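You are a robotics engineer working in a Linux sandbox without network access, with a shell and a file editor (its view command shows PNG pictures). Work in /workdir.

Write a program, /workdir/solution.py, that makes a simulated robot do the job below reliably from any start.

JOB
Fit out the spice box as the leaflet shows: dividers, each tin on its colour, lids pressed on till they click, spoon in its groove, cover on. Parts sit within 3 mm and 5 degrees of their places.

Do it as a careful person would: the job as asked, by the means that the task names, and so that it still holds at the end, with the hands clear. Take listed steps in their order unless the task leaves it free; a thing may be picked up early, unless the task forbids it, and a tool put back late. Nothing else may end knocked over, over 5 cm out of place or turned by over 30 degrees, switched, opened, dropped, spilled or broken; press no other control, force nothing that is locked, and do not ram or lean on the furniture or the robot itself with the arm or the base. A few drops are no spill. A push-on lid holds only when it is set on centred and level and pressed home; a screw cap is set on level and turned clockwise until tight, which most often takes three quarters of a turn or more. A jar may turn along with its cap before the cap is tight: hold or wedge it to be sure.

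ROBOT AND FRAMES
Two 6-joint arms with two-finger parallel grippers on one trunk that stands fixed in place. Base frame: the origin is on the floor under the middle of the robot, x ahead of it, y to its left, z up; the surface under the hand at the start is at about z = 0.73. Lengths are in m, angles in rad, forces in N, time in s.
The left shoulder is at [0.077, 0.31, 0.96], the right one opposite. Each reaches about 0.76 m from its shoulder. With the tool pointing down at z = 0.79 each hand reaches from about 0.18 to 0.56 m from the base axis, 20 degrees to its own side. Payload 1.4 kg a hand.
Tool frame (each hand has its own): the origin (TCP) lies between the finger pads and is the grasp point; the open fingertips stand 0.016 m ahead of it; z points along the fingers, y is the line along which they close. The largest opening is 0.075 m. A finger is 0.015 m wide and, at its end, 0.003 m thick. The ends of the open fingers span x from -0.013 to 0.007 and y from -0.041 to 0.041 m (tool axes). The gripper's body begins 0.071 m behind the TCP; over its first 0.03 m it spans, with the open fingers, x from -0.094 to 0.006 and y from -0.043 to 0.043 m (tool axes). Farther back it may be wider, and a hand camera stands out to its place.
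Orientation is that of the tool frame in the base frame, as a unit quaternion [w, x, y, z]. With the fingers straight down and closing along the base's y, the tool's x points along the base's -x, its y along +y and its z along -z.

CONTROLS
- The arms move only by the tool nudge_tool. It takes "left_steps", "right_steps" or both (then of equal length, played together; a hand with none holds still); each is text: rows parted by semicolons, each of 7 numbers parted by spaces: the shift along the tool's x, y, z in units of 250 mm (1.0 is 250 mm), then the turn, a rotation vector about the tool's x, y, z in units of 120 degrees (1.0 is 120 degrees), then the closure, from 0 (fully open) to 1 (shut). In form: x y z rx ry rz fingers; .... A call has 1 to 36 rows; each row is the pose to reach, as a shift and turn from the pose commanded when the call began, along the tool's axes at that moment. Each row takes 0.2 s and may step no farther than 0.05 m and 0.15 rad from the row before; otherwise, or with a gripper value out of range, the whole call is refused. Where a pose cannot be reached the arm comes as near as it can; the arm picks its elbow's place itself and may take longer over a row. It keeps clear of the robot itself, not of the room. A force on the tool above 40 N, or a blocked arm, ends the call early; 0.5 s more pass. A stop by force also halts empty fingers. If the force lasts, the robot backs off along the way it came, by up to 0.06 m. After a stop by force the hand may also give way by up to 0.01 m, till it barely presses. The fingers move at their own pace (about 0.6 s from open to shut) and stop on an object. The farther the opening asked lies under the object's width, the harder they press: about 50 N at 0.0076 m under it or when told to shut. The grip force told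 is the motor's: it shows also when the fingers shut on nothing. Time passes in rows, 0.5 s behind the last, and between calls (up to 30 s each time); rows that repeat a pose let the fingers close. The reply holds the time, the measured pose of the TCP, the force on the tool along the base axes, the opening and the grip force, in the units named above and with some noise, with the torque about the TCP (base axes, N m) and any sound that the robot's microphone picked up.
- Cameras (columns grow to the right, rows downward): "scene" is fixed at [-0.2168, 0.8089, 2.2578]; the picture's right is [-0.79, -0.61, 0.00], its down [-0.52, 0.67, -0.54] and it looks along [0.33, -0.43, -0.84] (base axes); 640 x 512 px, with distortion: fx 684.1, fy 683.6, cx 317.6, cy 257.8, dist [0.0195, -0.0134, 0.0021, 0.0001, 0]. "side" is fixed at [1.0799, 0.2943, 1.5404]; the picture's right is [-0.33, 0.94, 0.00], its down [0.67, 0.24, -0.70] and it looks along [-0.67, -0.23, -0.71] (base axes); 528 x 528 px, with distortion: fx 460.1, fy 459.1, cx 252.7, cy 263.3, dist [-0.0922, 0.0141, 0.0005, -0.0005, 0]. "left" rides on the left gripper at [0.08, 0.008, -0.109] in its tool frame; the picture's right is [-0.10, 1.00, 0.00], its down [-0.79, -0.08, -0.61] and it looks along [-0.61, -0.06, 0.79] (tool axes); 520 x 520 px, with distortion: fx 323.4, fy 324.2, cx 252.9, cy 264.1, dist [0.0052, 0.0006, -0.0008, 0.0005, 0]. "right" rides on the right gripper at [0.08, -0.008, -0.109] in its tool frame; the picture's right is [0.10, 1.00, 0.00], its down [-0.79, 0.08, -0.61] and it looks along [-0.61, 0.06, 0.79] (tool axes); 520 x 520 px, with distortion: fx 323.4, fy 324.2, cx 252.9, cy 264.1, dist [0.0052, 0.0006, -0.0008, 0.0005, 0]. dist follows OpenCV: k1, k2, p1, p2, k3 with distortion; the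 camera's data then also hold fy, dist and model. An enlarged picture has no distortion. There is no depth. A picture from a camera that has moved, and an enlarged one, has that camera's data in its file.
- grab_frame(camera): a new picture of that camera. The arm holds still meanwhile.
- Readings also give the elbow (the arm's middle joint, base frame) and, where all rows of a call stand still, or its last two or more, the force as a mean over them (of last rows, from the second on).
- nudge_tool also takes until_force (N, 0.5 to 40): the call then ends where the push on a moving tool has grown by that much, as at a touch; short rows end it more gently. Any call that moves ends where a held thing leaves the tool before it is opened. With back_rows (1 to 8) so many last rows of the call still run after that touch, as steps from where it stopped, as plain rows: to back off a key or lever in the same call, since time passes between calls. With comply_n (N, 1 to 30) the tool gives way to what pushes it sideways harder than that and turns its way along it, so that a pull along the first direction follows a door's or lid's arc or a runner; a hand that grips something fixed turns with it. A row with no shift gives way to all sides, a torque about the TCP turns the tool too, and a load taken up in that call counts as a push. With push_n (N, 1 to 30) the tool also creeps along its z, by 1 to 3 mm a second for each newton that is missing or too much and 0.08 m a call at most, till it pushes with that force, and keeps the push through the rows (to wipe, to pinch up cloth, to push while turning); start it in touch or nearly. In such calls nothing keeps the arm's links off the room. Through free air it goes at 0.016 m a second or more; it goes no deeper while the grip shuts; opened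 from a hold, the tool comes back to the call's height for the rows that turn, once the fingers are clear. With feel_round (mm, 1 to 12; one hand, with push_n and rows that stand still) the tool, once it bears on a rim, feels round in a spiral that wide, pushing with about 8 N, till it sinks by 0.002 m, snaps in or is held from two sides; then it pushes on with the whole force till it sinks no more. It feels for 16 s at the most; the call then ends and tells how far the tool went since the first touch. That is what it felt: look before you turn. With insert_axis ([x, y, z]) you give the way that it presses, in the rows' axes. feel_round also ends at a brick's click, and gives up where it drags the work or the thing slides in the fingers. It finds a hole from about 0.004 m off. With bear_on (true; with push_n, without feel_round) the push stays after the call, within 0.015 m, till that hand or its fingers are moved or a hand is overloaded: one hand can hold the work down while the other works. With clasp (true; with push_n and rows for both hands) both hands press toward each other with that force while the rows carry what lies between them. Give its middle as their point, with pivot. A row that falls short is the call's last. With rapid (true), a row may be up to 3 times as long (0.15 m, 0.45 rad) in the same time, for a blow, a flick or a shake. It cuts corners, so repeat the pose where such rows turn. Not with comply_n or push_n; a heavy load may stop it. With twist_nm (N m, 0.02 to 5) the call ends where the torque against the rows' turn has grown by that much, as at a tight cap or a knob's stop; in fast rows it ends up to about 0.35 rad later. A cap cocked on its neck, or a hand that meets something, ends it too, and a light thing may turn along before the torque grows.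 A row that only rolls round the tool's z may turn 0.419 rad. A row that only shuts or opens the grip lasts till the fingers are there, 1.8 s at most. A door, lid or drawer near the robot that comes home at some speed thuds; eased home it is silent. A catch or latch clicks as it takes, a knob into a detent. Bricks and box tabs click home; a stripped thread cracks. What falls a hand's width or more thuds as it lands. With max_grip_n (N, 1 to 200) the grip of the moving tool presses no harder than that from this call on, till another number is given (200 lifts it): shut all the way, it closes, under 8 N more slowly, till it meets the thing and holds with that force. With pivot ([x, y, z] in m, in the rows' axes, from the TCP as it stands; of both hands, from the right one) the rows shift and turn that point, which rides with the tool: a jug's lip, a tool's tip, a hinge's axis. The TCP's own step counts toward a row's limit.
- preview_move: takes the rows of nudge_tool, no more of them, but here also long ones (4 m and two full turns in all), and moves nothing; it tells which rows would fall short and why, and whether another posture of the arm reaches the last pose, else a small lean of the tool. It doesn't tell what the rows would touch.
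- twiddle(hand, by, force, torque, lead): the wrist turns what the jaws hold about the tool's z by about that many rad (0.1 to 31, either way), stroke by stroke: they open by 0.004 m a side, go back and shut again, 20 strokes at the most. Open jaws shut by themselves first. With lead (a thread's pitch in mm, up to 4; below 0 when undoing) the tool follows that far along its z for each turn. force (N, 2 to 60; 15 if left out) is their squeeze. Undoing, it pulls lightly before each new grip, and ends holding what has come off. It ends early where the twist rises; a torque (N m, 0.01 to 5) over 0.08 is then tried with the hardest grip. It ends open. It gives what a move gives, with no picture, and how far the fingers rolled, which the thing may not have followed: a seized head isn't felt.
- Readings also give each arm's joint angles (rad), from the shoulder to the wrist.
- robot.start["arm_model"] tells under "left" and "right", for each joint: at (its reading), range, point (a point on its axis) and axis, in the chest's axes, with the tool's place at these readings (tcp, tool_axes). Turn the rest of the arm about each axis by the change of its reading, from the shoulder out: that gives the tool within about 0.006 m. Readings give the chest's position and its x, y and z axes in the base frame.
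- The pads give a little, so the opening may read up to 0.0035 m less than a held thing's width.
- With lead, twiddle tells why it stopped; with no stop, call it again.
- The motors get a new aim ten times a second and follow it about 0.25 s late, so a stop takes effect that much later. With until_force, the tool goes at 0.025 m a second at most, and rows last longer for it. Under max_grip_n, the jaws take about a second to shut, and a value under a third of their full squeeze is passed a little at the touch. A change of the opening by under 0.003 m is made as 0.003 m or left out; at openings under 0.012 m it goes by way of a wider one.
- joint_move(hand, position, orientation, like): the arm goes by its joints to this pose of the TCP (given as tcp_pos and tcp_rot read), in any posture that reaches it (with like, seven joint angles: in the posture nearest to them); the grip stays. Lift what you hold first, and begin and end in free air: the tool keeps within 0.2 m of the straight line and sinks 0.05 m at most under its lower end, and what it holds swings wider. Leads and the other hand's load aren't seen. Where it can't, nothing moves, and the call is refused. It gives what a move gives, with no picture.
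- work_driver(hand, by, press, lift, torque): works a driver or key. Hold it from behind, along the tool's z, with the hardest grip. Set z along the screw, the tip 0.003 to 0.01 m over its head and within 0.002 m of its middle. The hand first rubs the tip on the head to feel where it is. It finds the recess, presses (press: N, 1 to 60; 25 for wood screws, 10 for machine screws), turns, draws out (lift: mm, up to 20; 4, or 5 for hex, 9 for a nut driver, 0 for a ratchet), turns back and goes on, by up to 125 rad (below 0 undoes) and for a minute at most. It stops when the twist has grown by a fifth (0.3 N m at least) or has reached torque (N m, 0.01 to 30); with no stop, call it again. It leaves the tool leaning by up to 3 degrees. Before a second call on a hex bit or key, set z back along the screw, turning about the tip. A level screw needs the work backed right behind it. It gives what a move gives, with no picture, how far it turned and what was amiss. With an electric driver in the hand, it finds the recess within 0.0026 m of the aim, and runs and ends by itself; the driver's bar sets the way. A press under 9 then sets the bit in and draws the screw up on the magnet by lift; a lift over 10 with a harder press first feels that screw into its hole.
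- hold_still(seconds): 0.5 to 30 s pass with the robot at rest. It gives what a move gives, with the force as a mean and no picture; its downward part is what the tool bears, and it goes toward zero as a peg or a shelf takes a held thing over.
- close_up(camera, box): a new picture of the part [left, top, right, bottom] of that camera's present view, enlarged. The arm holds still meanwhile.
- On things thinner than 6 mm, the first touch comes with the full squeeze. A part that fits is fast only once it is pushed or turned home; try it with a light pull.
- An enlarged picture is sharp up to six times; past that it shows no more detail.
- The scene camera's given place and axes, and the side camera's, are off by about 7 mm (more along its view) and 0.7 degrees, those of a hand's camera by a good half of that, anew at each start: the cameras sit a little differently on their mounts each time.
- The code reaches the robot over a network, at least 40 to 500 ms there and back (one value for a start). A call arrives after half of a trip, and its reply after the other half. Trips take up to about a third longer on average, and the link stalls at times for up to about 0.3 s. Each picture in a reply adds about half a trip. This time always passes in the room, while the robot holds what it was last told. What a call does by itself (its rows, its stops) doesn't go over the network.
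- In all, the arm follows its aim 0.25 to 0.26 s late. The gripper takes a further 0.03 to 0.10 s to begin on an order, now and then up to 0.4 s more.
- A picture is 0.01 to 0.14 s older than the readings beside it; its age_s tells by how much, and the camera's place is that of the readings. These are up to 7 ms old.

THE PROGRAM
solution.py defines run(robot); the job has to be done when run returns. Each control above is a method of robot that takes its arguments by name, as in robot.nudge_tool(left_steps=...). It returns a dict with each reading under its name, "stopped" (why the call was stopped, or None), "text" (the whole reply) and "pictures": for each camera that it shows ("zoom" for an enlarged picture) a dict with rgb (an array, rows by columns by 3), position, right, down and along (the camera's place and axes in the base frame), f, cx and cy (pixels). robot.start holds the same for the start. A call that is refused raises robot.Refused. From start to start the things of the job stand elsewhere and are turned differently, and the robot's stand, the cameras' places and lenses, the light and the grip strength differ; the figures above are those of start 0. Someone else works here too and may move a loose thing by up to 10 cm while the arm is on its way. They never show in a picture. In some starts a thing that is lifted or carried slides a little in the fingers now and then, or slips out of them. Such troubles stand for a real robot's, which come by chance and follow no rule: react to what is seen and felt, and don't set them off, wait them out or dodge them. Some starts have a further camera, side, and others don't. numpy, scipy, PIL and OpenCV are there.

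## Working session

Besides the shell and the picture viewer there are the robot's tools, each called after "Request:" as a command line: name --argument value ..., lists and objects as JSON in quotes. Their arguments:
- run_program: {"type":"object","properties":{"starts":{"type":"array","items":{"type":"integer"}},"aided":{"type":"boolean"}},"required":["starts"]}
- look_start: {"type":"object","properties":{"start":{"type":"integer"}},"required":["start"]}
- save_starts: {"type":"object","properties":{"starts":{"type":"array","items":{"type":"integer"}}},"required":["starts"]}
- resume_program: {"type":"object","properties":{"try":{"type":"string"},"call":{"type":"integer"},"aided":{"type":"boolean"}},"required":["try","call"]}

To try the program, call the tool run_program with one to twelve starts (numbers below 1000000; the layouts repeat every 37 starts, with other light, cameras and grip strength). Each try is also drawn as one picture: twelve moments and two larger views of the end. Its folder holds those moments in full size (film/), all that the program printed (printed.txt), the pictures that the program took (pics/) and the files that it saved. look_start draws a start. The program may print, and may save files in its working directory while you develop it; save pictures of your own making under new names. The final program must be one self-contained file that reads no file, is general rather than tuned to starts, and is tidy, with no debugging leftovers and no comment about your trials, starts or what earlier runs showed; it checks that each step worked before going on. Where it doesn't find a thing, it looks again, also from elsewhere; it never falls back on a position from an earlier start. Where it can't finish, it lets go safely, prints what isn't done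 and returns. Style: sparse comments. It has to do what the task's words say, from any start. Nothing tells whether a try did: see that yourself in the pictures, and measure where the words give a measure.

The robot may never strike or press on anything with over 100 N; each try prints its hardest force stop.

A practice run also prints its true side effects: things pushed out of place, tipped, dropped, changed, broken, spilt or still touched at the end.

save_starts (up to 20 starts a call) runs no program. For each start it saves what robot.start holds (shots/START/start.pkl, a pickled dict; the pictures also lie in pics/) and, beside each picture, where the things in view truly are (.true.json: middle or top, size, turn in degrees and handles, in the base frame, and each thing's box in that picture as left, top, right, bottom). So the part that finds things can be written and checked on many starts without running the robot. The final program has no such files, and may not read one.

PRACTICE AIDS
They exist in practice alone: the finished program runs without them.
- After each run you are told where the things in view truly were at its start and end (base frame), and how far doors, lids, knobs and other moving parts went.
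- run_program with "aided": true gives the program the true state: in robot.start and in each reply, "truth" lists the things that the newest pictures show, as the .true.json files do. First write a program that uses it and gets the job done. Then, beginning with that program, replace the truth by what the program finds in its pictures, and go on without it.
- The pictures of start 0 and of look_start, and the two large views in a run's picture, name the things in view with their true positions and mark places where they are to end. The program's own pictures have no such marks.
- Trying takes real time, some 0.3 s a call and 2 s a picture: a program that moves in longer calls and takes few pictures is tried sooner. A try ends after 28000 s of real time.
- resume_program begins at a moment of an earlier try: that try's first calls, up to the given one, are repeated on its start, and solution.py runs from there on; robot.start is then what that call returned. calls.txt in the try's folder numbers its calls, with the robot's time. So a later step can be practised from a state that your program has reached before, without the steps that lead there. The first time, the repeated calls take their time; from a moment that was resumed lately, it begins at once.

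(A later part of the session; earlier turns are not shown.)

Request:
run_program --starts '[4]' --aided true

```text
start 4: the program ran to its end; ended at 3 s after 9 calls; force stops 0; side effects: none; picture: runs/005_start4/film.png
truly, at the start (base frame, m): spice box middle [0.484, 0.146, 0.749], turned -81.0 degrees; long divider middle [0.434, 0.4, 0.749], turned -96.0 degrees; short divider middle [0.4, 0.404, 0.749], turned -96.0 degrees; short divider middle [0.366, 0.408, 0.749], turned -96.0 degrees; cardamom tin middle [0.415, -0.057, 0.751], turned -157.0 degrees; ginger tin middle [0.329, -0.024, 0.751], turned 174.0 degrees; cinnamon tin middle [0.449, -0.307, 0.751], turned -38.0 degrees; cloves tin middle [0.577, -0.134, 0.751], turned -117.0 degrees; pepper tin middle [0.347, -0.154, 0.751], turned 54.0 degrees; fennel tin middle [0.353, -0.333, 0.751], turned 35.0 degrees; steel spice spoon middle [0.302, 0.193, 0.733], turned -122.0 degrees; spice box cover middle [0.61, 0.471, 0.768], turned 87.0 degrees; tin lid middle [0.504, -0.015, 0.742], turned -102.0 degrees; tin lid middle [0.491, -0.132, 0.742], turned -90.0 degrees; tin lid middle [0.48, -0.219, 0.742], turned -111.0 degrees; tin lid middle [0.62, -0.056, 0.742], turned -82.0 degrees
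truly, at the end (base frame, m): spice box middle [0.484, 0.146, 0.749], turned -81.0 degrees; long divider middle [0.434, 0.4, 0.749], turned -96.0 degrees; short divider middle [0.4, 0.404, 0.749], turned -96.0 degrees; short divider middle [0.366, 0.408, 0.749], turned -96.0 degrees; cardamom tin middle [0.415, -0.057, 0.751], turned -157.0 degrees; ginger tin middle [0.329, -0.024, 0.751], turned 174.0 degrees; cinnamon tin middle [0.449, -0.307, 0.751], turned -38.0 degrees; cloves tin middle [0.577, -0.134, 0.751], turned -117.0 degrees; pepper tin middle [0.347, -0.154, 0.751], turned 54.0 degrees; fennel tin middle [0.353, -0.333, 0.751], turned 35.0 degrees; steel spice spoon middle [0.302, 0.193, 0.733], turned -122.0 degrees; spice box cover middle [0.61, 0.471, 0.768], turned 87.0 degrees; tin lid middle [0.504, -0.015, 0.742], turned -102.0 degrees; tin lid middle [0.491, -0.132, 0.742], turned -90.0 degrees; tin lid middle [0.48, -0.219, 0.742], turned -111.0 degrees; tin lid middle [0.62, -0.056, 0.742], turned -82.0 degrees
), 'along': array([ 0.2171, -0.6155, -0.7576]), 'f': 3263.2, 'cx': -120.0, 'cy': 73.1, 'age_s': 0.039, 'rgb': (512, 640, 3)} ['stopped', 'text', '5.69 times; it has an f, cx and cy of its own', 'truth', 'pictures']
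[{'name': 'spice box', 'centre': [0.484, 0.146, 0.749], 'size': [0.199, 0.176, 0.038], 'yaw': -81.0, 'tilt': 0, 'foot_top_z': [0.73, 0.768]}, {'name': 'long divider', 'centre': [0.434, 0.4, 0.749], 'size': [0.18, 0.005, 0.026], 'yaw': -96.0, 'tilt': 0, 'foot_top_z': [0.736, 0.762]}, {'name': 'short divider', 'centre': [0.4, 0.404, 0.749], 'size': [0.12, 0.005, 0.026], 'yaw': -96.0, 'tilt': 0, 'foot_top_z': [0.736, 0.762]}, {'name': 'short divider', 'centre': [0.366, 0.408, 0.749], 'size': [0.12, 0.005, 0.026], 'yaw': -96.0, 'tilt': 0, 'foot_top_z': [0.736, 0.762]}, {'name': 'cardamom tin', 'centre': [0.415, -0.057, 0.751], 'size': [0.047, 0.047, 0.042], 'yaw': -157.0, 'tilt': 0, 'foot_top_z': [0.73, 0.772]}, {'name': 'ginger tin', 'centre': [0.329, -0.024, 0.751], 'size': [0.047, 0.047, 0.042], 'yaw': 174.0, 'tilt': 0, 'foot_top_z': [0.73, 0.772]}, {'name': 'cinnamon tin', 'centre': [0.449, -0.307, 0.751], 'size': [0.047, 0.047, 0.042], 'yaw': -38.0, 'tilt': 0, 'foot_top_z': [0.73, 0.772]}, {'name': 'cloves tin', 'centre': [0.577, -0.134, 0.751], 'size': [0.047, 0.047, 0.042], 'yaw': -117.0, 'tilt': 0, 'foot_top_z': [0.73, 0.772]}, {'name': 'pepper tin', 'centre': [0.347, -0.154, 0.751], 'size': [0.047, 0.047, 0.042], 'yaw': 54.0, 'tilt': 0, 'foot_top_z': [0.73, 0.772]}, {'name': 'fennel tin', 'centre': [0.353, -0.333, 0.751], 'size': [0.047, 0.047, 0.042], 'yaw': 35.0, 'tilt': 0, 'foot_top_z': [0.73, 0.772]}, {'name': 'steel spice spoon', 'centre': [0.302, 0.193, 0.733], 'size': [0.108, 0.021, 0.006], 'yaw': -122.0, 'tilt': 0, 'foot_top_z': [0.73, 0.736]}, {'name': 'spice box cover', 'centre': [0.61, 0.471, 0.768], 'size': [0.199, 0.176, 0.075], 'yaw': 87.0, 'tilt': 0, 'foot_top_z': [0.73, 0.805]}, {'name': 'tin lid', 'centre': [0.504, -0.015, 0.742], 'size': [0.052, 0.05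, 0.024], 'yaw': -102.0, 'tilt': 0, 'foot_top_z': [0.73, 0.754]}, {'name': 'tin lid', 'centre': [0.491, -0.132, 0.742], 'size': [0.052, 0.05, 0.024], 'yaw': -90.0, 'tilt': 0, 'foot_top_z': [0.73, 0.754]}, {'name': 'tin lid', 'centre': [0.48, -0.219, 0.742], 'size': [0.052, 0.05, 0.024], 'yaw': -111.0, 'tilt': 0, 'foot_top_z': [0.73, 0.754]}, {'name': 'tin lid', 'centre': [0.62, -0.056, 0.742], 'size': [0.052, 0.05, 0.024], 'yaw': -82.0, 'tilt': 0, 'foot_top_z': [0.73, 0.754]}]
```

```bash
cd /workdir; ls runs/005_start4/pics; head -c 1500 runs/005_start4/printed.txt; cat > tmp/tile.py <<'E'
import sys, cv2, numpy as np
out=sys.argv[1]; cols=int(sys.argv[2]); W=int(sys.argv[3]); fs=sys.argv[4:]
T=[]
for f in fs:
    im=cv2.imread(f); sc=W/max(im.shape[:2]); im=cv2.resize(im,None,fx=sc,fy=sc,interpolation=cv2.INTER_AREA if sc<1 else cv2.INTER_CUBIC)
    T.append((im,f))
H=max(t.shape[0] for t,_ in T)
U=[]
for im,f in T:
    t=np.zeros((H,W,3),np.uint8); t[:im.shape[0],:im.shape[1]]=im[:H,:W]
    cv2.putText(t,f.split('/')[-1][:-4],(3,15),0,0.5,(0,255,255),1); U.append(t)
while len(U)%cols: U.append(np.zeros((H,W,3),np.uint8))
cv2.imwrite(out,np.vstack([np.hstack(U[i:i+cols]) for i in range(0,len(U),cols)]))
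E
python3 tmp/tile.py tmp/a.jpg 3 640 runs/005_start4/pics/*zoom*.png
```

```text
000_left.json
000_left.png
000_right.json
000_right.png
000_scene.json
000_scene.png
000_side.json
000_side.png
001_zoom.json
001_zoom.png
002_zoom.json
002_zoom.png
003_zoom.json
003_zoom.png
004_zoom.json
004_zoom.png
005_zoom.json
005_zoom.png
006_zoom.json
006_zoom.png
007_zoom.json
007_zoom.png
008_zoom.json
008_zoom.png
009_zoom.json
009_zoom.png
/workdir/runs/005_start4 ['.link', 'solution.py', 'printed.txt', 'pics'] True
['Refused', 'start']
leaflet {'position': array([0.2207, 0.7744, 1.532 ]), 'right': array([-0.9431, -0.3326,  0.    ]), 'down': array([-0.252 ,  0.7145, -0.6527]), 'along': array([ 0.2171, -0.6155, -0.7576]), 'f': 1012.5, 'cx': 571.3, 'cy': 402.2, 'age_s': 0.024, 'rgb': (512, 640, 3)} ['stopped', 'text', '1.77 times; it has an f, cx and cy of its own', 'truth', 'pictures']
1.77 times; it has an f, cx and cy of its own
l1 {'position': array([0.2207, 0.7744, 1.532 ]), 'right': array([-0.9431, -0.3326,  0.    ]), 'down': array([-0.252 ,  0.7145, -0.6527]), 'along': array([ 0.2171, -0.6155, -0.7576]), 'f': 2670.1, 'cx': 1399.8, 'cy': 688.2, 'age_s': 0.03, 'rgb': (512, 640, 3)} ['stopped', 'text', '4.66 times; it has an f, cx and cy of its own', 'truth', 'pictures']
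l2 {'position': array([0.2207, 0.7744, 1.532 ]), 'right': array([-0.9431, -0.3326,  0.    ]), 'down': array([-0.252 ,  0.7145, -0.6527]), 'along': array([ 0.2171, -0.6155, -0.7576]), 'f': 2668.2, 'cx': 1028.6, 'cy': 920.8, 'age_s': 0.039, 'rgb': (512, 640, 3)} ['stopped', 'text', '4.65 times; it has an f, cx and cy of its own', 'truth', 'pictures']
l3 {'position': array([0.2207, 0.7744, 1.532 ]), 'right': array([-0.9431, -0.3326,  0.    ]), 'down': array([-0.252 ,  0.7145, -0.6527]), 'along': array([ 0.2171, -0.6155, -0.7576]), 'f': 2670.1, 'cx': 1260.9, 'cy': 316.0, 'age_s': 0.034, 'rgb': (512, 640, 3)} ['stopped', 'text', '4.66 times; it ha
```

View /workdir/tmp/a.jpg

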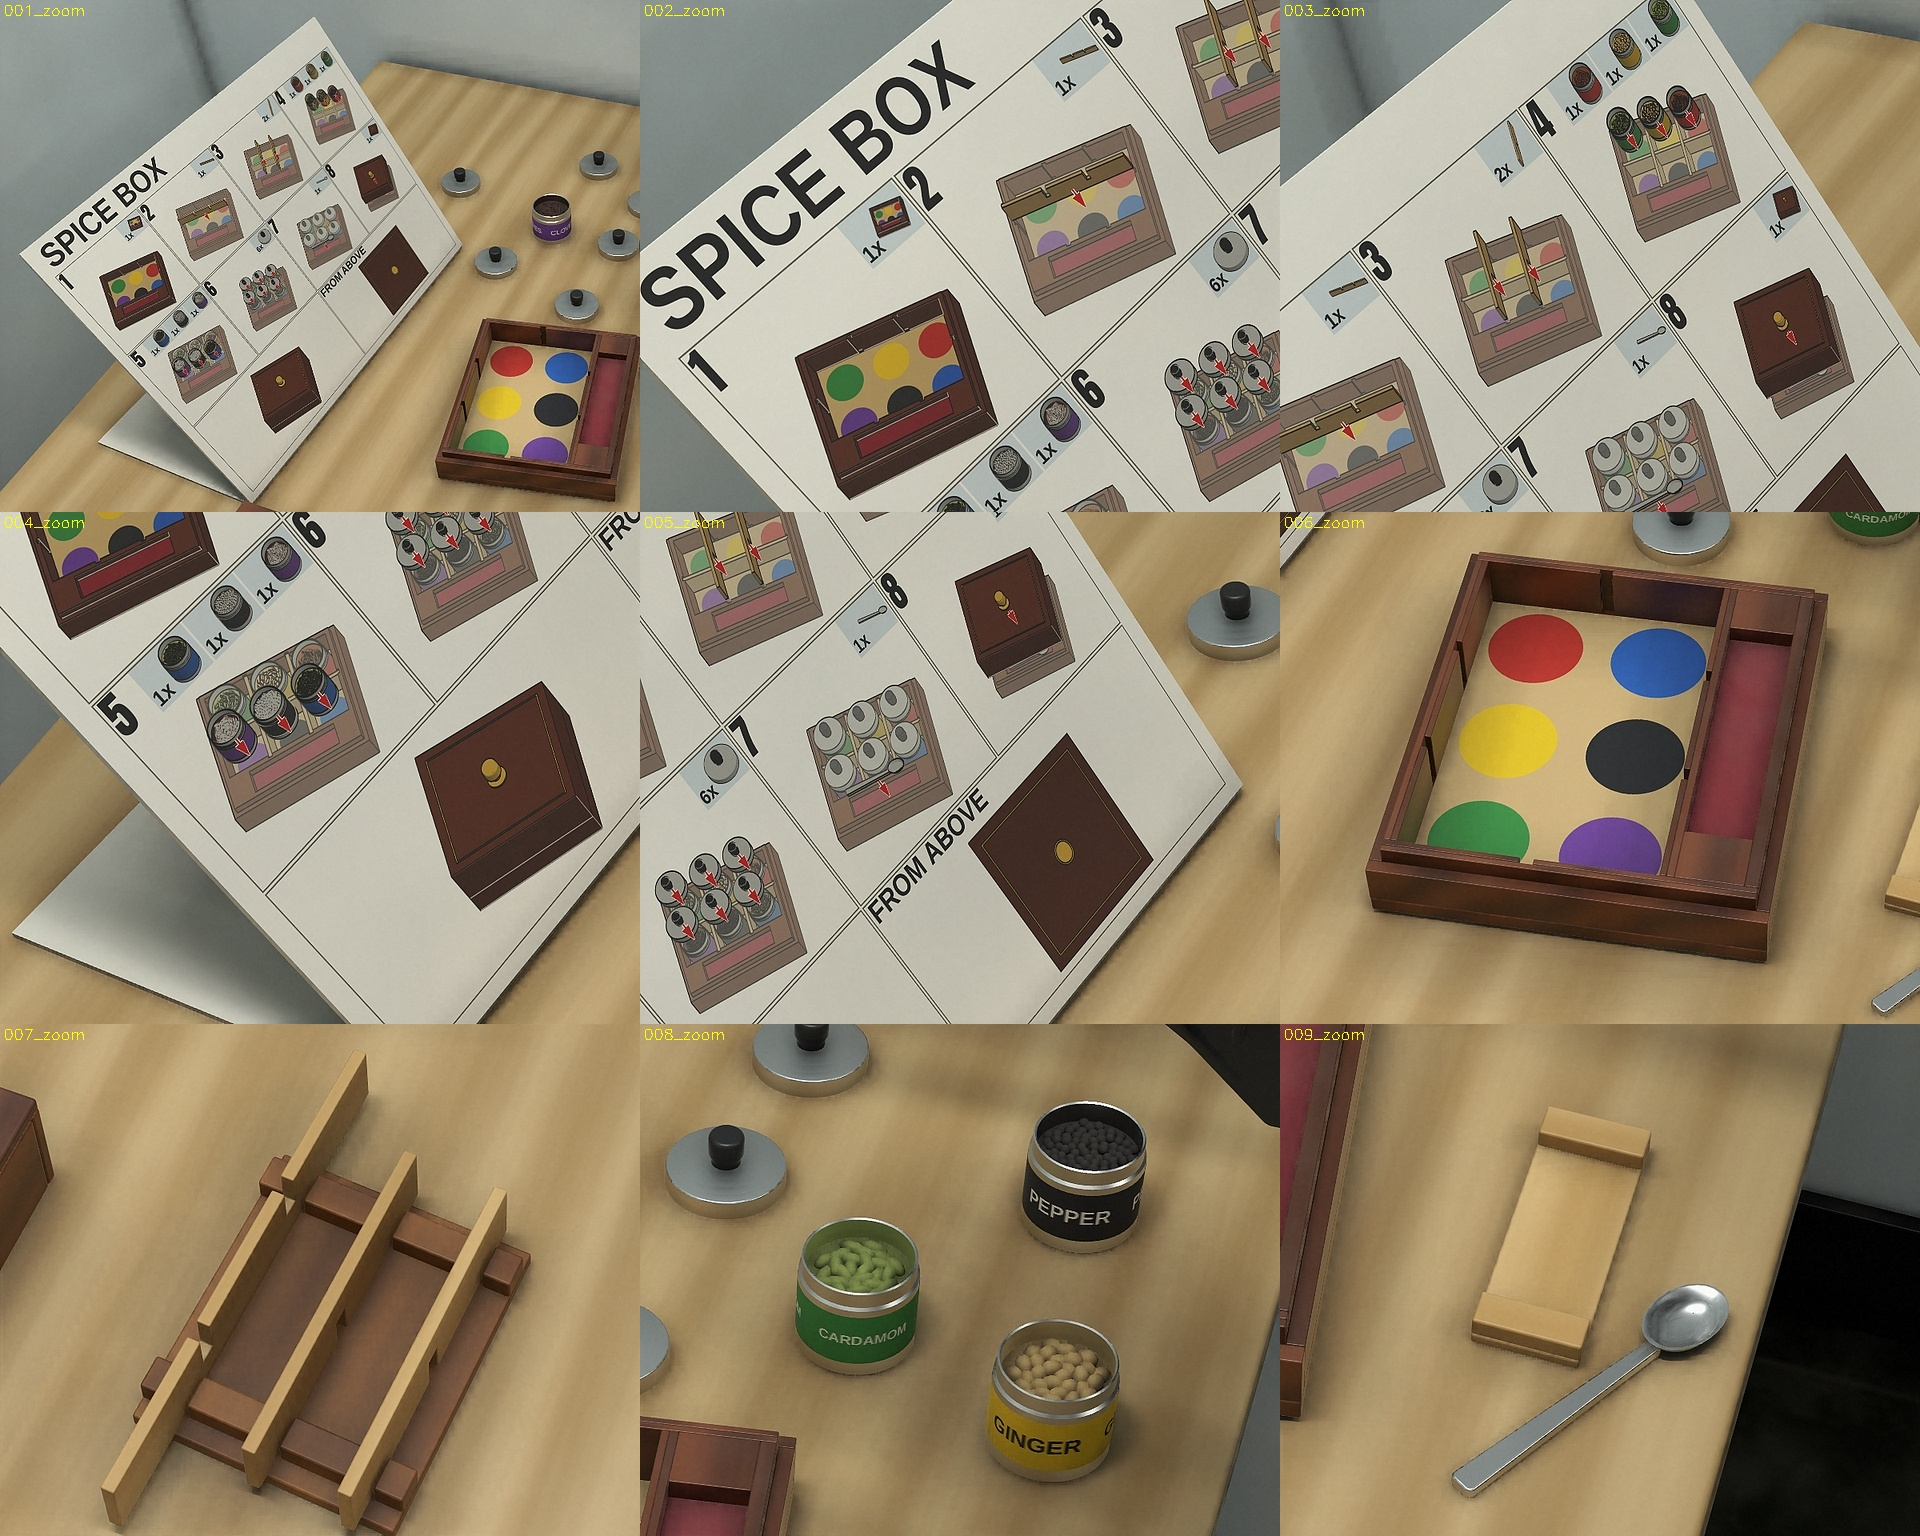

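```bash
cd /workdir; cat > dev0.py <<'E'
import numpy as np, pickle
from scipy.spatial.transform import Rotation as Rot
def q2R(q): return Rot.from_quat([q[1],q[2],q[3],q[0]]).as_matrix()
def R2q(R):
    q=Rot.from_matrix(R).as_quat(); return [q[3],q[0],q[1],q[2]]
def down(yaw=0,pitch=0):
    return Rot.from_euler('z',yaw).as_matrix()@np.diag([-1.,1,-1])@Rot.from_euler('y',pitch).as_matrix()
class Dev:
    def __init__(s,robot):
        s.r=robot; s.log=[('start',{},robot.start)]; s.last=robot.start
        s.cmd={h:(np.array(robot.start[h+'_tcp_pos']),q2R(robot.start[h+'_tcp_rot'])) for h in ('left','right')}
        s.g={'left':0.,'right':0.}
    def call(s,name,**k):
        r=getattr(s.r,name)(**k); s.log.append((name,k,r,{h:v for h,v in s.cmd.items()}))
        if 'left_tcp_pos' in r: s.last=r
        return r
    def pose(s,h): return np.array(s.last[h+'_tcp_pos']),q2R(s.last[h+'_tcp_rot'])
    def jm(s,h,p,R):
        s.cmd[h]=(np.array(p,float),R)
        return s.call('joint_move',hand=h,position=list(map(float,p)),orientation=list(map(float,R2q(R))))
    def go(s,h,p,R=None,g=None,step=0.03,hold=0,**k):
        p0,R0=s.cmd[h]; R=R0 if R is None else R; p=np.array(p,float)
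        if g is not None: s.g[h]=g
        d=R0.T@(p-p0); w=Rot.from_matrix(R0.T@R).as_rotvec()
        n=max(1,int(np.ceil(max(np.linalg.norm(d)/step,np.linalg.norm(w)/0.14))))
        rows=[' '.join('%.5f'%v for v in [*(d*i/n/0.25),*(w*i/n/np.radians(120)),s.g[h]]) for i in list(range(1,n+1))+[n]*hold]
        s.cmd[h]=(p,R)
        return s.call('nudge_tool',**{h+'_steps':'; '.join(rows)},**k)
    def err(s,h):
        p,R=s.pose(h); pc,Rc=s.cmd[h]
        return np.round((p-pc)*1000,1),np.round(np.degrees(Rot.from_matrix(R@Rc.T).as_rotvec()),2)
    def save(s): pickle.dump(s.log,open('log.pkl','wb'))
E
cat > solution.py <<'E'
import sys; sys.path.insert(0,'/workdir')
from dev0 import *
import time
def run(robot):
    D=Dev(robot); h='left'
    t0=time.time()
    r=D.jm(h,[0.484,0.146,0.90],down(0)); print(r['text'],list(r),D.err(h),time.time()-t0)
    r=D.go(h,[0.484,0.146,0.85]); print(r['text'],list(r),list(r.get('pictures',[])),D.err(h),time.time()-t0)
    r=D.call('grab_frame',camera=h); print(r['text'],list(r),time.time()-t0)
    r=D.call('hold_still',seconds=1); print(D.err(h),time.time()-t0)
    p=np.array([0.484,0.146,0.85])
    for ax in range(3):
        for dd in [1]*8+[-1]*8:
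            p[ax]+=dd*0.001
            r=D.go(h,p); print(ax,dd,r['t'],r[h+'_tcp_pos'],D.err(h),r[h+'_wrist_force'],r[h+'_joint angles'],round(time.time()-t0,1))
    r=D.call('preview_move',left_steps='0 0 0.1 0 0 0 0; -1.5 0 0 0 0 0 0'); print(r)
    D.save()
E
```

```text
(no output)
```

Request:
run_program --starts '[4]'

```text
start 4: the program ran to its end; ended at 49 s after 53 calls; force stops 0; side effects: none; picture: runs/006_start4/film.png
truly, at the start (base frame, m): spice box middle [0.484, 0.146, 0.749], turned -81.0 degrees; long divider middle [0.434, 0.4, 0.749], turned -96.0 degrees; short divider middle [0.4, 0.404, 0.749], turned -96.0 degrees; short divider middle [0.366, 0.408, 0.749], turned -96.0 degrees; cardamom tin middle [0.415, -0.057, 0.751], turned -157.0 degrees; ginger tin middle [0.329, -0.024, 0.751], turned 174.0 degrees; cinnamon tin middle [0.449, -0.307, 0.751], turned -38.0 degrees; cloves tin middle [0.577, -0.134, 0.751], turned -117.0 degrees; pepper tin middle [0.347, -0.154, 0.751], turned 54.0 degrees; fennel tin middle [0.353, -0.333, 0.751], turned 35.0 degrees; steel spice spoon middle [0.302, 0.193, 0.733], turned -122.0 degrees; spice box cover middle [0.61, 0.471, 0.768], turned 87.0 degrees; tin lid middle [0.504, -0.015, 0.742], turned -102.0 degrees; tin lid middle [0.491, -0.132, 0.742], turned -90.0 degrees; tin lid middle [0.48, -0.219, 0.742], turned -111.0 degrees; tin lid middle [0.62, -0.056, 0.742], turned -82.0 degrees
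truly, at the end (base frame, m): spice box middle [0.484, 0.146, 0.749], turned -81.0 degrees; long divider middle [0.434, 0.4, 0.749], turned -96.0 degrees; short divider middle [0.4, 0.404, 0.749], turned -96.0 degrees; short divider middle [0.366, 0.408, 0.749], turned -96.0 degrees; cardamom tin middle [0.415, -0.057, 0.751], turned -157.0 degrees; ginger tin middle [0.329, -0.024, 0.751], turned 174.0 degrees; cinnamon tin middle [0.449, -0.307, 0.751], turned -38.0 degrees; cloves tin middle [0.577, -0.134, 0.751], turned -117.0 degrees; pepper tin middle [0.347, -0.154, 0.751], turned 54.0 degrees; fennel tin middle [0.353, -0.333, 0.751], turned 35.0 degrees; steel spice spoon middle [0.302, 0.193, 0.733], turned -122.0 degrees; spice box cover middle [0.61, 0.471, 0.768], turned 87.0 degrees; tin lid middle [0.504, -0.015, 0.742], turned -102.0 degrees; tin lid middle [0.491, -0.132, 0.742], turned -90.0 degrees; tin lid middle [0.48, -0.219, 0.742], turned -111.0 degrees; tin lid middle [0.62, -0.056, 0.742], turned -82.0 degrees
, 1.569, 0.309] 13.3
2 1 37.9 [0.4858, 0.1467, 0.8539] (array([ 1.8,  0.7, -0.1]), array([-0.23, -0.34, -0.34])) [-7.1, 2.4, -1.6] [0.316, 0.99, 0.0, 0.862, 1.283, 1.569, 0.309] 13.6
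2 1 38.8 [0.4849, 0.1463, 0.8543] (array([ 0.9,  0.3, -0.7]), array([-0.23, -0.23, -0.34])) [-2.7, 1.1, -1.0] [0.318, 0.99, 0.0, 0.862, 1.285, 1.569, 0.309] 13.9
2 1 39.7 [0.4844, 0.1461, 0.8547] (array([ 0.4,  0.1, -1.3]), array([-0.23, -0.23, -0.34])) [0.0, 0.8, -0.5] [0.318, 0.988, 0.0, 0.862, 1.286, 1.569, 0.309] 14.4
2 1 40.6 [0.4846, 0.1462, 0.8551] (array([ 0.6,  0.2, -1.9]), array([-0.23, -0.11, -0.34])) [-4.3, 1.2, -0.9] [0.318, 0.99, 0.0, 0.86, 1.29, 1.569, 0.309] 14.9
2 1 41.6 [0.485, 0.1462, 0.8562] (array([ 1. ,  0.2, -1.8]), array([-0.23, -0.23, -0.34])) [-4.2, 1.7, -1.6] [0.318, 0.99, 0.0, 0.853, 1.295, 1.569, 0.309] 15.2
2 -1 42.5 [0.485, 0.1462, 0.8562] (array([ 1. ,  0.2, -0.8]), array([-0.23, -0.11, -0.34])) [-3.9, 1.0, -1.4] [0.318, 0.99, 0.0, 0.853, 1.295, 1.569, 0.309] 15.5
2 -1 43.4 [0.485, 0.1462, 0.8561] (array([1. , 0.2, 0.1]), array([-0.23, -0.23, -0.34])) [-0.4, 0.9, 0.3] [0.318, 0.99, 0.0, 0.855, 1.293, 1.569, 0.309] 15.8
2 -1 44.3 [0.4848, 0.1463, 0.8558] (array([0.8, 0.3, 0.8]), array([-0.23, -0.11, -0.34])) [2.7, -1.6, 0.7] [0.318, 0.99, 0.0, 0.857, 1.293, 1.569, 0.311] 16.0
2 -1 45.2 [0.4834, 0.1465, 0.8546] (array([-0.6,  0.5,  0.6]), array([-0.11,  0.23, -0.34])) [3.2, -1.2, 1.5] [0.318, 0.988, 0.0, 0.864, 1.292, 1.569, 0.311] 16.6
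2 -1 46.1 [0.4822, 0.1468, 0.8531] (array([-1.8,  0.8,  0.1]), array([ 0.  ,  0.34, -0.46])) [3.2, -1.1, 1.1] [0.318, 0.988, 0.0, 0.871, 1.288, 1.569, 0.311] 16.9
2 -1 47.1 [0.4824, 0.1465, 0.8528] (array([-1.6,  0.5,  0.8]), array([ 0.  ,  0.34, -0.34])) [-6.2, 3.1, -1.5] [0.318, 0.99, 0.0, 0.869, 1.288, 1.569, 0.311] 17.2
2 -1 48.0 [0.4838, 0.1464, 0.8525] (array([-0.2,  0.4,  1.5]), array([-0.11,  0.23, -0.34])) [-9.4, 3.5, -1.0] [0.318, 0.993, 0.0, 0.862, 1.288, 1.569, 0.311] 17.4
2 -1 48.9 [0.4843, 0.1466, 0.8523] (array([0.3, 0.6, 2.3]), array([-0.11,  0.11, -0.34])) [-1.7, 0.5, 0.3] [0.316, 0.993, 0.0, 0.864, 1.286, 1.569, 0.311] 17.7
{'stopped': None, 'text': 'left hand would fall short: row 2 (row 2: joint 4 at its end (1 is at the shoulder); short by 0.341 m and 0.0 rad; no clear posture reaches the last pose from here)', 'left hand would fall short': 'row 2 (row 2: joint 4 at its end (1 is at the shoulder); short by 0.341 m and 0.0 rad; no clear posture reaches the last pose from here)', 'pictures': {}}
```

```bash
cd /workdir; sed 's/array//g' runs/006_start4/printed.txt | cut -c1-330 | head -82; ls runs/006_start4/pics
```

```text
t: 1.4
left_tcp_pos: [0.4849, 0.1444, 0.9034]
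left_tcp_rot: [0.004, -0.011, 1.0, -0.003]
left_wrist_force: [-2.1, 0.5, 1.8]
left_moment: [0.0, 0.02, 0.05]
left_opening: 0.075
left_grip_force: 0.0
left_joint angles: [0.318, 1.002, 0.0, 0.642, 1.487, 1.569, 0.34]
left_elbow: [0.29, 0.224, 1.1021]
right_tcp_pos: [0.3539, -0.1753, 0.9553]
right_tcp_rot: [0.002, -0.004, 1.0, 0.005]
right_wrist_force: [-0.1, 0.2, -0.3]
right_moment: [-0.01, -0.04, 0.0]
right_opening: 0.075
right_grip_force: 0.1
right_joint angles: [0.351, 0.333, 0.0, 1.532, 1.269, 1.562, 0.344]
right_elbow: [0.1601, -0.263, 1.2089]
chest position: [0.0, 0.0, 0.96]
chest axes: [[1.0, 0.0, 0.0], [0.0, 1.0, 0.0], [0.0, 0.0, 1.0]] ['stopped', 'text', 't', 'left_tcp_pos', 'left_tcp_rot', 'left_wrist_force', 'left_moment', 'left_opening', 'left_grip_force', 'left_joint angles', 'left_elbow', 'right_tcp_pos', 'right_tcp_rot', 'right_wrist_force', 'right_moment', 'right_opening', 'right_grip_forc
t: 2.5
left_tcp_pos: [0.4798, 0.1471, 0.8532]
left_tcp_rot: [-0.009, -0.003, 1.0, 0.002]
left_wrist_force: [-1.3, 0.5, 2.3]
left_moment: [0.0, 0.04, 0.01]
left_opening: 0.075
left_grip_force: 0.0
left_joint angles: [0.318, 0.99, 0.0, 0.871, 1.299, 1.569, 0.325]
left_elbow: [0.2892, 0.225, 1.105]
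right_tcp_pos: [0.3539, -0.1753, 0.9553]
right_tcp_rot: [0.002, -0.004, 1.0, 0.005]
right_wrist_force: [-0.1, 0.9, -0.6]
right_moment: [0.02, 0.02, -0.01]
right_opening: 0.075
right_grip_force: 0.1
right_joint angles: [0.351, 0.333, 0.0, 1.532, 1.269, 1.562, 0.344]
right_elbow: [0.1601, -0.263, 1.2089]
left joints allow a turn about the tool's z of: [2.443, -1.745]
chest position: [0.0, 0.0, 0.96]
chest axes: [[1.0, 0.0, 0.0], [0.0, 1.0, 0.0], [0.0, 0.0, 1.0]] ['stopped', 'text', 't', 'left_tcp_pos', 'left_tcp_rot', 'left_wrist_force', 'left_moment', 'left_opening', 'left_grip_force', 'left_joint angles', 'left_elbow', 'right_tcp_pos', 'right_tcp_rot', 'right_wrist_force', 'right_moment', 'right_opening', 'right_grip_forc
taken ['stopped', 'text', 'taken', 'pictures'] 1.5185565948486328
(([-0.4, -0.4,  1.6]), ([-0.11,  0.11,  0.34])) 1.980179786682129
0 1 5.4 [0.4839, 0.1466, 0.8503] (([-1.1,  0.6,  0.3]), ([-0.11,  0.23,  0.34])) [-8.0, 3.7, -0.2] [0.316, 0.995, 0.0, 0.869, 1.281, 1.569, 0.323] 2.3
0 1 6.3 [0.4862, 0.1463, 0.8511] (([0.2, 0.3, 1.1]), ([-0.23, -0.11,  0.34])) [-9.1, 2.7, -0.8] [0.314, 0.998, 0.0, 0.857, 1.283, 1.569, 0.321] 2.8
0 1 7.3 [0.4883, 0.1457, 0.8515] (([ 1.3, -0.3,  1.5]), ([-0.34, -0.34,  0.34])) [-9.2, 2.6, -0.6] [0.314, 1.005, 0.0, 0.845, 1.285, 1.569, 0.321] 3.1
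0 1 8.4 [0.4899, 0.145, 0.8511] (([ 1.9, -1. ,  1.1]), ([-0.34, -0.46,  0.34])) [0.4, 0.5, 1.4] [0.314, 1.014, 0.0, 0.829, 1.29, 1.569, 0.321] 3.4
0 1 9.3 [0.4899, 0.145, 0.8513] (([ 0.9, -1. ,  1.3]), ([-0.34, -0.46,  0.34])) [-9.5, 2.5, -0.5] [0.314, 1.014, 0.0, 0.826, 1.292, 1.569, 0.321] 3.7
0 1 10.2 [0.4915, 0.1451, 0.8502] (([ 1.5, -0.9,  0.2]), ([-0.34, -0.46,  0.34])) [-9.4, 2.8, -1.2] [0.314, 1.023, 0.0, 0.813, 1.295, 1.569, 0.321] 4.0
0 1 11.1 [0.4928, 0.145, 0.8506] (([ 1.8, -1. ,  0.6]), ([-0.34, -0.46,  0.34])) [-9.4, 2.9, -0.7] [0.312, 1.031, 0.0, 0.798, 1.302, 1.569, 0.319] 4.3
0 1 12.1 [0.494, 0.1448, 0.8507] (([ 2. , -1.2,  0.7]), ([-0.23, -0.57,  0.34])) [-9.7, 3.4, -0.4] [0.312, 1.038, 0.0, 0.78, 1.311, 1.569, 0.319] 4.8
0 -1 13.0 [0.4914, 0.1453, 0.8495] (([ 0.4, -0.7, -0.5]), ([-0.11,  0.  ,  0.46])) [4.7, -1.3, 0.3] [0.312, 1.035, 0.0, 0.794, 1.309, 1.569, 0.319] 5.0
0 -1 13.9 [0.4895, 0.1458, 0.8481] (([-0.5, -0.2, -1.9]), ([0.  , 0.34, 0.34])) [6.9, -3.3, 0.2] [0.314, 1.035, 0.0, 0.803, 1.309, 1.569, 0.319] 5.3
0 -1 14.8 [0.4868, 0.1462, 0.8478] (([-2.2,  0.2, -2.2]), ([0.11, 0.69, 0.23])) [10.6, -3.9, -0.2] [0.314, 1.028, 0.0, 0.819, 1.307, 1.569, 0.319] 5.6
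0 -1 15.7 [0.4858, 0.1464, 0.8474] (([-2.2,  0.4, -2.6]), ([0.11, 0.69, 0.34])) [9.0, -1.9, -0.2] [0.314, 1.023, 0.0, 0.827, 1.304, 1.569, 0.319] 5.8
0 -1 16.6 [0.4853, 0.1464, 0.8471] (([-1.7,  0.4, -2.9]), ([0.11, 0.69, 0.23])) [9.6, -2.6, -0.7] [0.316, 1.019, 0.0, 0.836, 1.299, 1.569, 0.319] 6.1
0 -1 17.6 [0.4845, 0.1462, 0.8475] (([-1.5,  0.2, -2.5]), ([0.11, 0.69, 0.23])) [9.3, -3.2, -0.3] [0.316, 1.014, 0.0, 0.846, 1.293, 1.569, 0.319] 6.8
0 -1 18.6 [0.4836, 0.1463, 0.8484] (([-1.4,  0.3, -1.6]), ([0.11, 0.69, 0.23])) [9.1, -3.8, -0.6] [0.316, 1.007, 0.0, 0.857, 1.29, 1.569, 0.319] 7.0
0 -1 19.5 [0.4819, 0.1463, 0.8482] (([-2.1,  0.3, -1.8]), ([0.11, 0.69, 0.11])) [9.7, -3.4, 0.0] [0.318, 0.998, 0.0, 0.874, 1.283, 1.569, 0.319] 7.3
1 1 20.4 [0.4823, 0.1467, 0.8481] (([-1.7, -0.3, -1.9]), ([0.11, 0.69, 0.23])) [8.0, -2.4, -0.1] [0.316, 0.998, 0.0, 0.874, 1.281, 1.569, 0.319] 7.5
1 1 21.3 [0.482, 0.148, 0.8479] (([-2. ,  0. , -2.1]), ([0.11, 0.69, 0.34])) [9.5, -3.3, 0.9] [0.314, 0.995, 0.0, 0.88, 1.279, 1.569, 0.319] 7.8
1 1 22.2 [0.4815, 0.1489, 0.8475] (([-2.5, -0.1, -2.5]), ([0.11, 0.8 , 0.34])) [9.1, -4.0, 0.0] [0.312, 0.991, 0.0, 0.888, 1.276, 1.569, 0.319] 8.1
1 1 23.1 [0.4821, 0.1498, 0.8474] (([-1.9, -0.2, -2.6]), ([0.11, 0.69, 0.46])) [6.9, -2.9, -0.3] [0.311, 0.991, 0.0, 0.888, 1.274, 1.569, 0.318] 8.7
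1 1 24.1 [0.4817, 0.1505, 0.8474] (([-2.3, -0.5, -2.6]), ([0.11, 0.69, 0.46])) [9.4, -3.2, -0.8] [0.309, 0.988, 0.0, 0.895, 1.271, 1.569, 0.316] 9.0
1 1 25.0 [0.4821, 0.1516, 0.8472] (([-1.9, -0.4, -2.8]), ([0.11, 0.69, 0.46])) [0.3, -1.5, -1.8] [0.307, 0.988, 0.0, 0.895, 1.271, 1.569, 0.314] 9.2
1 1 25.9 [0.4819, 0.1522, 0.8472] (([-2.1, -0.8, -2.8]), ([0.11, 0.69, 0.46])) [9.0, -3.8, 0.3] [0.305, 0.986, 0.0, 0.901, 1.267, 1.569, 0.312] 9.5
1 1 26.8 [0.4821, 0.1539, 0.8468] (([-1.9, -0.1, -3.2]), ([0.11, 0.69, 0.46])) [8.5, -2.6, -0.4] [0.302, 0.984, 0.0, 0.904, 1.265, 1.569, 0.309] 9.8
1 -1 27.7 [0.4821, 0.1537, 0.8469] (([-1.9,  0.7, -3.1]), ([0.11, 0.69, 0.23])) [2.2, -0.6, -2.6] [0.302, 0.984, 0.0, 0.904, 1.265, 1.569, 0.309] 10.0
1 -1 28.6 [0.482, 0.1526, 0.8471] (([-2. ,  0.6, -2.9]), ([0.11, 0.57, 0.23])) [2.6, -1.1, -2.7] [0.305, 0.984, 0.0, 0.904, 1.265, 1.569, 0.309] 10.6
1 -1 29.6 [0.4835, 0.1516, 0.8484] (([-0.5,  0.6, -1.6]), ([0.  , 0.34, 0.11])) [-2.7, 0.6, -2.1] [0.305, 0.986, 0.0, 0.895, 1.267, 1.569, 0.309] 10.9
1 -1 30.5 [0.4833, 0.1512, 0.8487] (([-0.7,  1.2, -1.3]), ([0.  , 0.34, 0.11])) [1.6, 0.2, -1.3] [0.307, 0.984, 0.0, 0.895, 1.265, 1.569, 0.309] 11.2
1 -1 31.4 [0.4839, 0.1494, 0.8493] (([-0.1,  0.4, -0.7]), ([-0.11,  0.11, -0.11])) [-2.9, 0.7, -1.3] [0.311, 0.986, 0.0, 0.89, 1.267, 1.569, 0.309] 11.4
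1 -1 32.3 [0.4844, 0.149, 0.8493] (([ 0.4,  1. , -0.7]), ([-0.11,  0.  , -0.11])) [-4.3, 2.1, -1.6] [0.311, 0.986, 0.0, 0.887, 1.267, 1.569, 0.309] 11.7
1 -1 33.2 [0.4842, 0.1479, 0.8498] (([ 0.2,  0.9, -0.2]), ([-0.23,  0.  , -0.23])) [-4.4, 1.8, -0.8] [0.312, 0.986, 0.0, 0.887, 1.267, 1.569, 0.309] 12.0
1 -1 34.2 [0.486, 0.1475, 0.8507] (([2. , 1.5, 0.7]), ([-0.23, -0.34, -0.34])) [-8.8, 4.0, -1.2] [0.314, 0.988, 0.0, 0.878, 1.269, 1.569, 0.309] 12.5
2 1 35.1 [0.486, 0.1468, 0.8519] (([2. , 0.8, 0.9]), ([-0.34, -0.46, -0.34])) [-3.5, 1.7, 0.2] [0.314, 0.988, 0.0, 0.873, 1.271, 1.569, 0.309] 12.7
2 1 36.0 [0.4859, 0.1468, 0.8519] (([ 1.9,  0.8, -0.1]), ([-0.34, -0.46, -0.34])) [-3.1, 0.8, -0.6] [0.314, 0.988, 0.0, 0.873, 1.272, 1.569, 0.309] 13.0
2 1 36.9 [0.4853, 0.1465, 0.8526] (([ 1.3,  0.5, -0.4]), ([-0.23, -0.34, -0.34])) [-6.2, 2.1, -1.3] [0.316, 0.99, 0.0, 0.869, 1.278, 1.569, 0.309] 13.3
2 1 37.9 [0.4858, 0.1467, 0.8539] (([ 1.8,  0.7, -0.1]), ([-0.23, -0.34, -0.34])) [-7.1, 2.4, -1.6] [0.316, 0.99, 0.0, 0.862, 1.283, 1.569, 0.309] 13.6
2 1 38.8 [0.4849, 0.1463, 0.8543] (([ 0.9,  0.3, -0.7]), ([-0.23, -0.23, -0.34])) [-2.7, 1.1, -1.0] [0.318, 0.99, 0.0, 0.862, 1.285, 1.569, 0.309] 13.9
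2 1 39.7 [0.4844, 0.1461, 0.8547] (([ 0.4,  0.1, -1.3]), ([-0.23, -0.23, -0.34])) [0.0, 0.8, -0.5] [0.318, 0.988, 0.0, 0.862, 1.286, 1.569, 0.309] 14.4
2 1 40.6 [0.4846, 0.1462, 0.8551] (([ 0.6,  0.2, -1.9]), ([-0.23, -0.11, -0.34])) [-4.3, 1.2, -0.9] [0.318, 0.99, 0.0, 0.86, 1.29, 1.569, 0.309] 14.9
2 1 41.6 [0.485, 0.1462, 0.8562] (([ 1. ,  0.2, -1.8]), ([-0.23, -0.23, -0.34])) [-4.2, 1.7, -1.6] [0.318, 0.99, 0.0, 0.853, 1.295, 1.569, 0.309] 15.2
2 -1 42.5 [0.485, 0.1462, 0.8562] (([ 1. ,  0.2, -0.8]), ([-0.23, -0.11, -0.34])) [-3.9, 1.0, -1.4] [0.318, 0.99, 0.0, 0.853, 1.295, 1.569, 0.309] 15.5
000_left.json
000_left.png
000_right.json
000_right.png
000_scene.json
000_scene.png
000_side.json
000_side.png
003_left.json
003_left.png
```

View /workdir/runs/006_start4/pics/003_left.png

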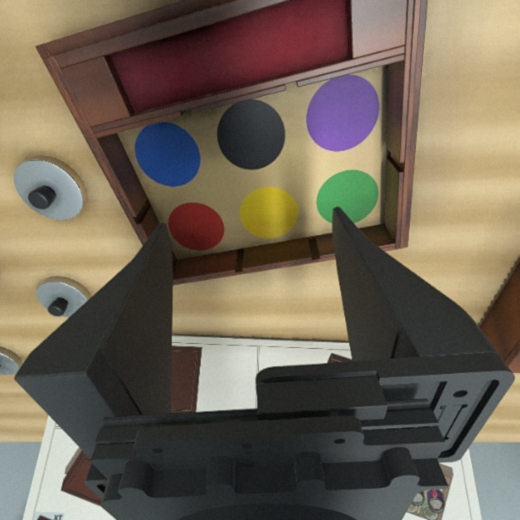

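```bash
cd /workdir; cat runs/006_start4/pics/003_left.json; echo; head -5 runs/006_start4/calls.txt; ls runs/006_start4/film; which gcc g++ cc clang; python3 -m pip list 2>/dev/null | head -40
```

```text
{"position": [0.4034, 0.1527, 0.9623], "right": [0.0901, 0.996, -0.0001], "down": [0.7899, -0.0714, 0.6092], "along": [0.6067, -0.055, -0.7931], "f": 323.4, "cx": 252.9, "cy": 264.1, "fy": 324.2, "dist": [0.0052, 0.0006, -0.0008, 0.0005, 0], "model": "radial", "age_s": 0.041}
1 1.4 s joint_move
2 2.5 s nudge_tool
3 2.7 s grab_frame
4 4.5 s hold_still
5 5.4 s nudge_tool
00_0s.png
01_5s.png
02_11s.png
03_11s.png
04_17s.png
05_22s.png
06_28s.png
07_33s.png
08_39s.png
09_39s.png
10_44s.png
11_49s.pngwhich: no gcc in (/usr/local/sbin:/usr/local/bin:/usr/sbin:/usr/bin:/sbin:/bin)
which: no g++ in (/usr/local/sbin:/usr/local/bin:/usr/sbin:/usr/bin:/sbin:/bin)
which: no cc in (/usr/local/sbin:/usr/local/bin:/usr/sbin:/usr/bin:/sbin:/bin)
which: no clang in (/usr/local/sbin:/usr/local/bin:/usr/sbin:/usr/bin:/sbin:/bin)
```

```bash
cd /workdir; cat > solution.py <<'E'
import sys; sys.path.insert(0,'/workdir')
from dev0 import *
import time
def run(robot):
    D=Dev(robot)
    th={t['name']:t for t in robot.start['truth']} if isinstance(robot.start['truth'],list) else None
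    B=np.array(th['spice box']['centre']); B[2]=0.74
    rng=np.random.default_rng(1)
    for h,sy in (('left',0.3),('right',-0.3)):
        if h=='right': D.jm('left',[0.3,0.45,0.97],down(0))
        else: D.jm('right',[0.3,-0.35,0.97],down(0))
        az=np.arctan2(B[1]-sy,B[0]-0.06)
        D.jm(h,[B[0]-0.08,B[1]+sy*0.2,0.92],down(az,0.2))
        k=0
        while k<30:
            yaw=az+rng.uniform(-1.7,1.7) if h=='left' else az+rng.uniform(-1.2,1.2)
            tilt=rng.uniform(-0.2,0.4) if h=='left' else rng.uniform(0.1,0.5)
            ax=np.array([np.sin(az),-np.cos(az),0])
            R=Rot.from_rotvec(ax*tilt).as_matrix()@Rot.from_rotvec([np.cos(az)*(a:=rng.uniform(-.2,.2)),np.sin(az)*a,0]).as_matrix()@down(yaw)
            ray=R@np.array([-0.28+rng.uniform(-.1,.1),rng.uniform(-.15,.15),0.96]); ray/=np.linalg.norm(ray)
            cam=B-ray*rng.uniform(0.2,0.33)
            p=cam-R@np.array([0.08,0,-0.109])
            if p[2]<0.83 or p[0]>0.56: continue
            w=p-R@np.array([0.0445,0,0.21]); 
            if not 0.22<np.linalg.norm(w-np.array([0.06,sy,0.96]))<0.55: continue
            try:
                r=D.go(h,p,R)
            except robot.Refused as e:
                print(e); continue
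            e=D.err(h); print(h,k,e,r['stopped'])
            if np.abs(e[0]).max()>15 or np.abs(e[1]).max()>4:
                D.jm(h,[B[0]-0.08,B[1]+sy*0.2,0.92],down(az,0.2)); continue
            D.call('hold_still',seconds=0.5)
            D.call('grab_frame',camera=h)
            if k<12 and h=='left': D.call('close_up',camera=h,box=[90,0,430,340])
            k+=1
    D.save()
E
```

```text
(no output)
```

Request:
run_program --starts '[4]' --aided true

```text
start 4: the program crashed; ended at 167 s after 120 calls; force stops 0; side effects: none; picture: runs/007_start4/film.png
truly, at the start (base frame, m): spice box middle [0.484, 0.146, 0.749], turned -81.0 degrees; long divider middle [0.434, 0.4, 0.749], turned -96.0 degrees; short divider middle [0.4, 0.404, 0.749], turned -96.0 degrees; short divider middle [0.366, 0.408, 0.749], turned -96.0 degrees; cardamom tin middle [0.415, -0.057, 0.751], turned -157.0 degrees; ginger tin middle [0.329, -0.024, 0.751], turned 174.0 degrees; cinnamon tin middle [0.449, -0.307, 0.751], turned -38.0 degrees; cloves tin middle [0.577, -0.134, 0.751], turned -117.0 degrees; pepper tin middle [0.347, -0.154, 0.751], turned 54.0 degrees; fennel tin middle [0.353, -0.333, 0.751], turned 35.0 degrees; steel spice spoon middle [0.302, 0.193, 0.733], turned -122.0 degrees; spice box cover middle [0.61, 0.471, 0.768], turned 87.0 degrees; tin lid middle [0.504, -0.015, 0.742], turned -102.0 degrees; tin lid middle [0.491, -0.132, 0.742], turned -90.0 degrees; tin lid middle [0.48, -0.219, 0.742], turned -111.0 degrees; tin lid middle [0.62, -0.056, 0.742], turned -82.0 degrees
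truly, at the end (base frame, m): spice box middle [0.484, 0.146, 0.749], turned -81.0 degrees; long divider middle [0.434, 0.4, 0.749], turned -96.0 degrees; short divider middle [0.4, 0.404, 0.749], turned -96.0 degrees; short divider middle [0.366, 0.408, 0.749], turned -96.0 degrees; cardamom tin middle [0.415, -0.057, 0.751], turned -157.0 degrees; ginger tin middle [0.329, -0.024, 0.751], turned 174.0 degrees; cinnamon tin middle [0.449, -0.307, 0.751], turned -38.0 degrees; cloves tin middle [0.577, -0.134, 0.751], turned -117.0 degrees; pepper tin middle [0.347, -0.154, 0.751], turned 54.0 degrees; fennel tin middle [0.353, -0.333, 0.751], turned 35.0 degrees; steel spice spoon middle [0.302, 0.193, 0.733], turned -122.0 degrees; spice box cover middle [0.61, 0.471, 0.768], turned 87.0 degrees; tin lid middle [0.504, -0.015, 0.742], turned -102.0 degrees; tin lid middle [0.491, -0.132, 0.742], turned -90.0 degrees; tin lid middle [0.48, -0.219, 0.742], turned -111.0 degrees; tin lid middle [0.62, -0.056, 0.742], turned -82.0 degrees
ne
left 12 (array([ 7.1,  1.5, -0. ]), array([ 0.49, -2.33, -1.66])) None
left 13 (array([-3.3, -0.3, -1.6]), array([-0.17,  1.  ,  0.66])) None
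left 14 (array([-2.7, -1. ,  0. ]), array([-1.02, -1.7 ,  5.17])) None
left 14 (array([-5.2,  0.2, -2. ]), array([ 0.15,  1.16, -2.01])) None
left 15 (array([ 4.8, -0.2,  0.5]), array([ 0.38, -1.07,  1.88])) None
left 16 (array([-3.5, -1.1, -2.6]), array([-0.18,  1.31,  1.07])) None
left 17 (array([ 1.8,  1.2, -1.9]), array([ 0.61, -0.5 , -1.78])) None
left 18 (array([-9.9,  7. , -9.4]), array([-0.3 ,  2.77, 36.74])) None
left 18 (array([-6.6,  2.7, -1.2]), array([ 0.27,  1.86, -1.42])) None
left 19 (array([-5.5,  0.8, -2.6]), array([-0.38,  1.38,  1.45])) None
left 20 (array([6.6, 1.7, 0.8]), array([ 0.67, -2.21, -1.32])) None
left 21 (array([1.5, 0.4, 1. ]), array([-0.36, -0.75, -1.81])) None
left 22 (array([ 1.3, -2. ,  0.9]), array([-0.86, -0.42, -0.87])) None
left 23 (array([-3. ,  1.4, -1.5]), array([0.62, 0.88, 1.97])) None
left 24 (array([ 0.5, -3. ,  1.1]), array([-1.09, -0.4 ,  1.11])) None
left 25 (array([-6. ,  0.9, -2.7]), array([ 0.19,  1.27, -2.11])) None
left 26 (array([-1.7,  1.6, -1.1]), array([0.26, 0.5 , 1.83])) None
left 27 (array([ 8.6, -1.1,  3.1]), array([ 0.06, -2.66, -0.9 ])) None
left 28 (array([ -6.2, -11.3, -28.1]), array([-1.43, -3.27,  7.17])) None
left 28 (array([-5.5,  0.8, -3.2]), array([ 0.15,  1.31, -1.1 ])) None
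left 29 (array([-0.1, -2. ,  0.5]), array([-0.81, -0.24,  1.86])) None
Traceback (most recent call last):
  File "solution.py", line 13, in run
    D.jm(h,[B[0]-0.08,B[1]+sy*0.2,0.92],down(az,0.2))
    ~~~~^^^^^^^^^^^^^^^^^^^^^^^^^^^^^^^^^^^^^^^^^^^^^
  File "/workdir/dev0.py", line 20, in jm
    return s.call('joint_move',hand=h,position=list(map(float,p)),orientation=list(map(float,R2q(R))))
           ~~~~~~^^^^^^^^^^^^^^^^^^^^^^^^^^^^^^^^^^^^^^^^^^^^^^^^^^^^^^^^^^^^^^^^^^^^^^^^^^^^^^^^^^^^^
  File "/workdir/dev0.py", line 14, in call
    r=getattr(s.r,name)(**k); s.log.append((name,k,r,{h:v for h,v in s.cmd.items()}))
Refused: it found no way there; nothing moved
```

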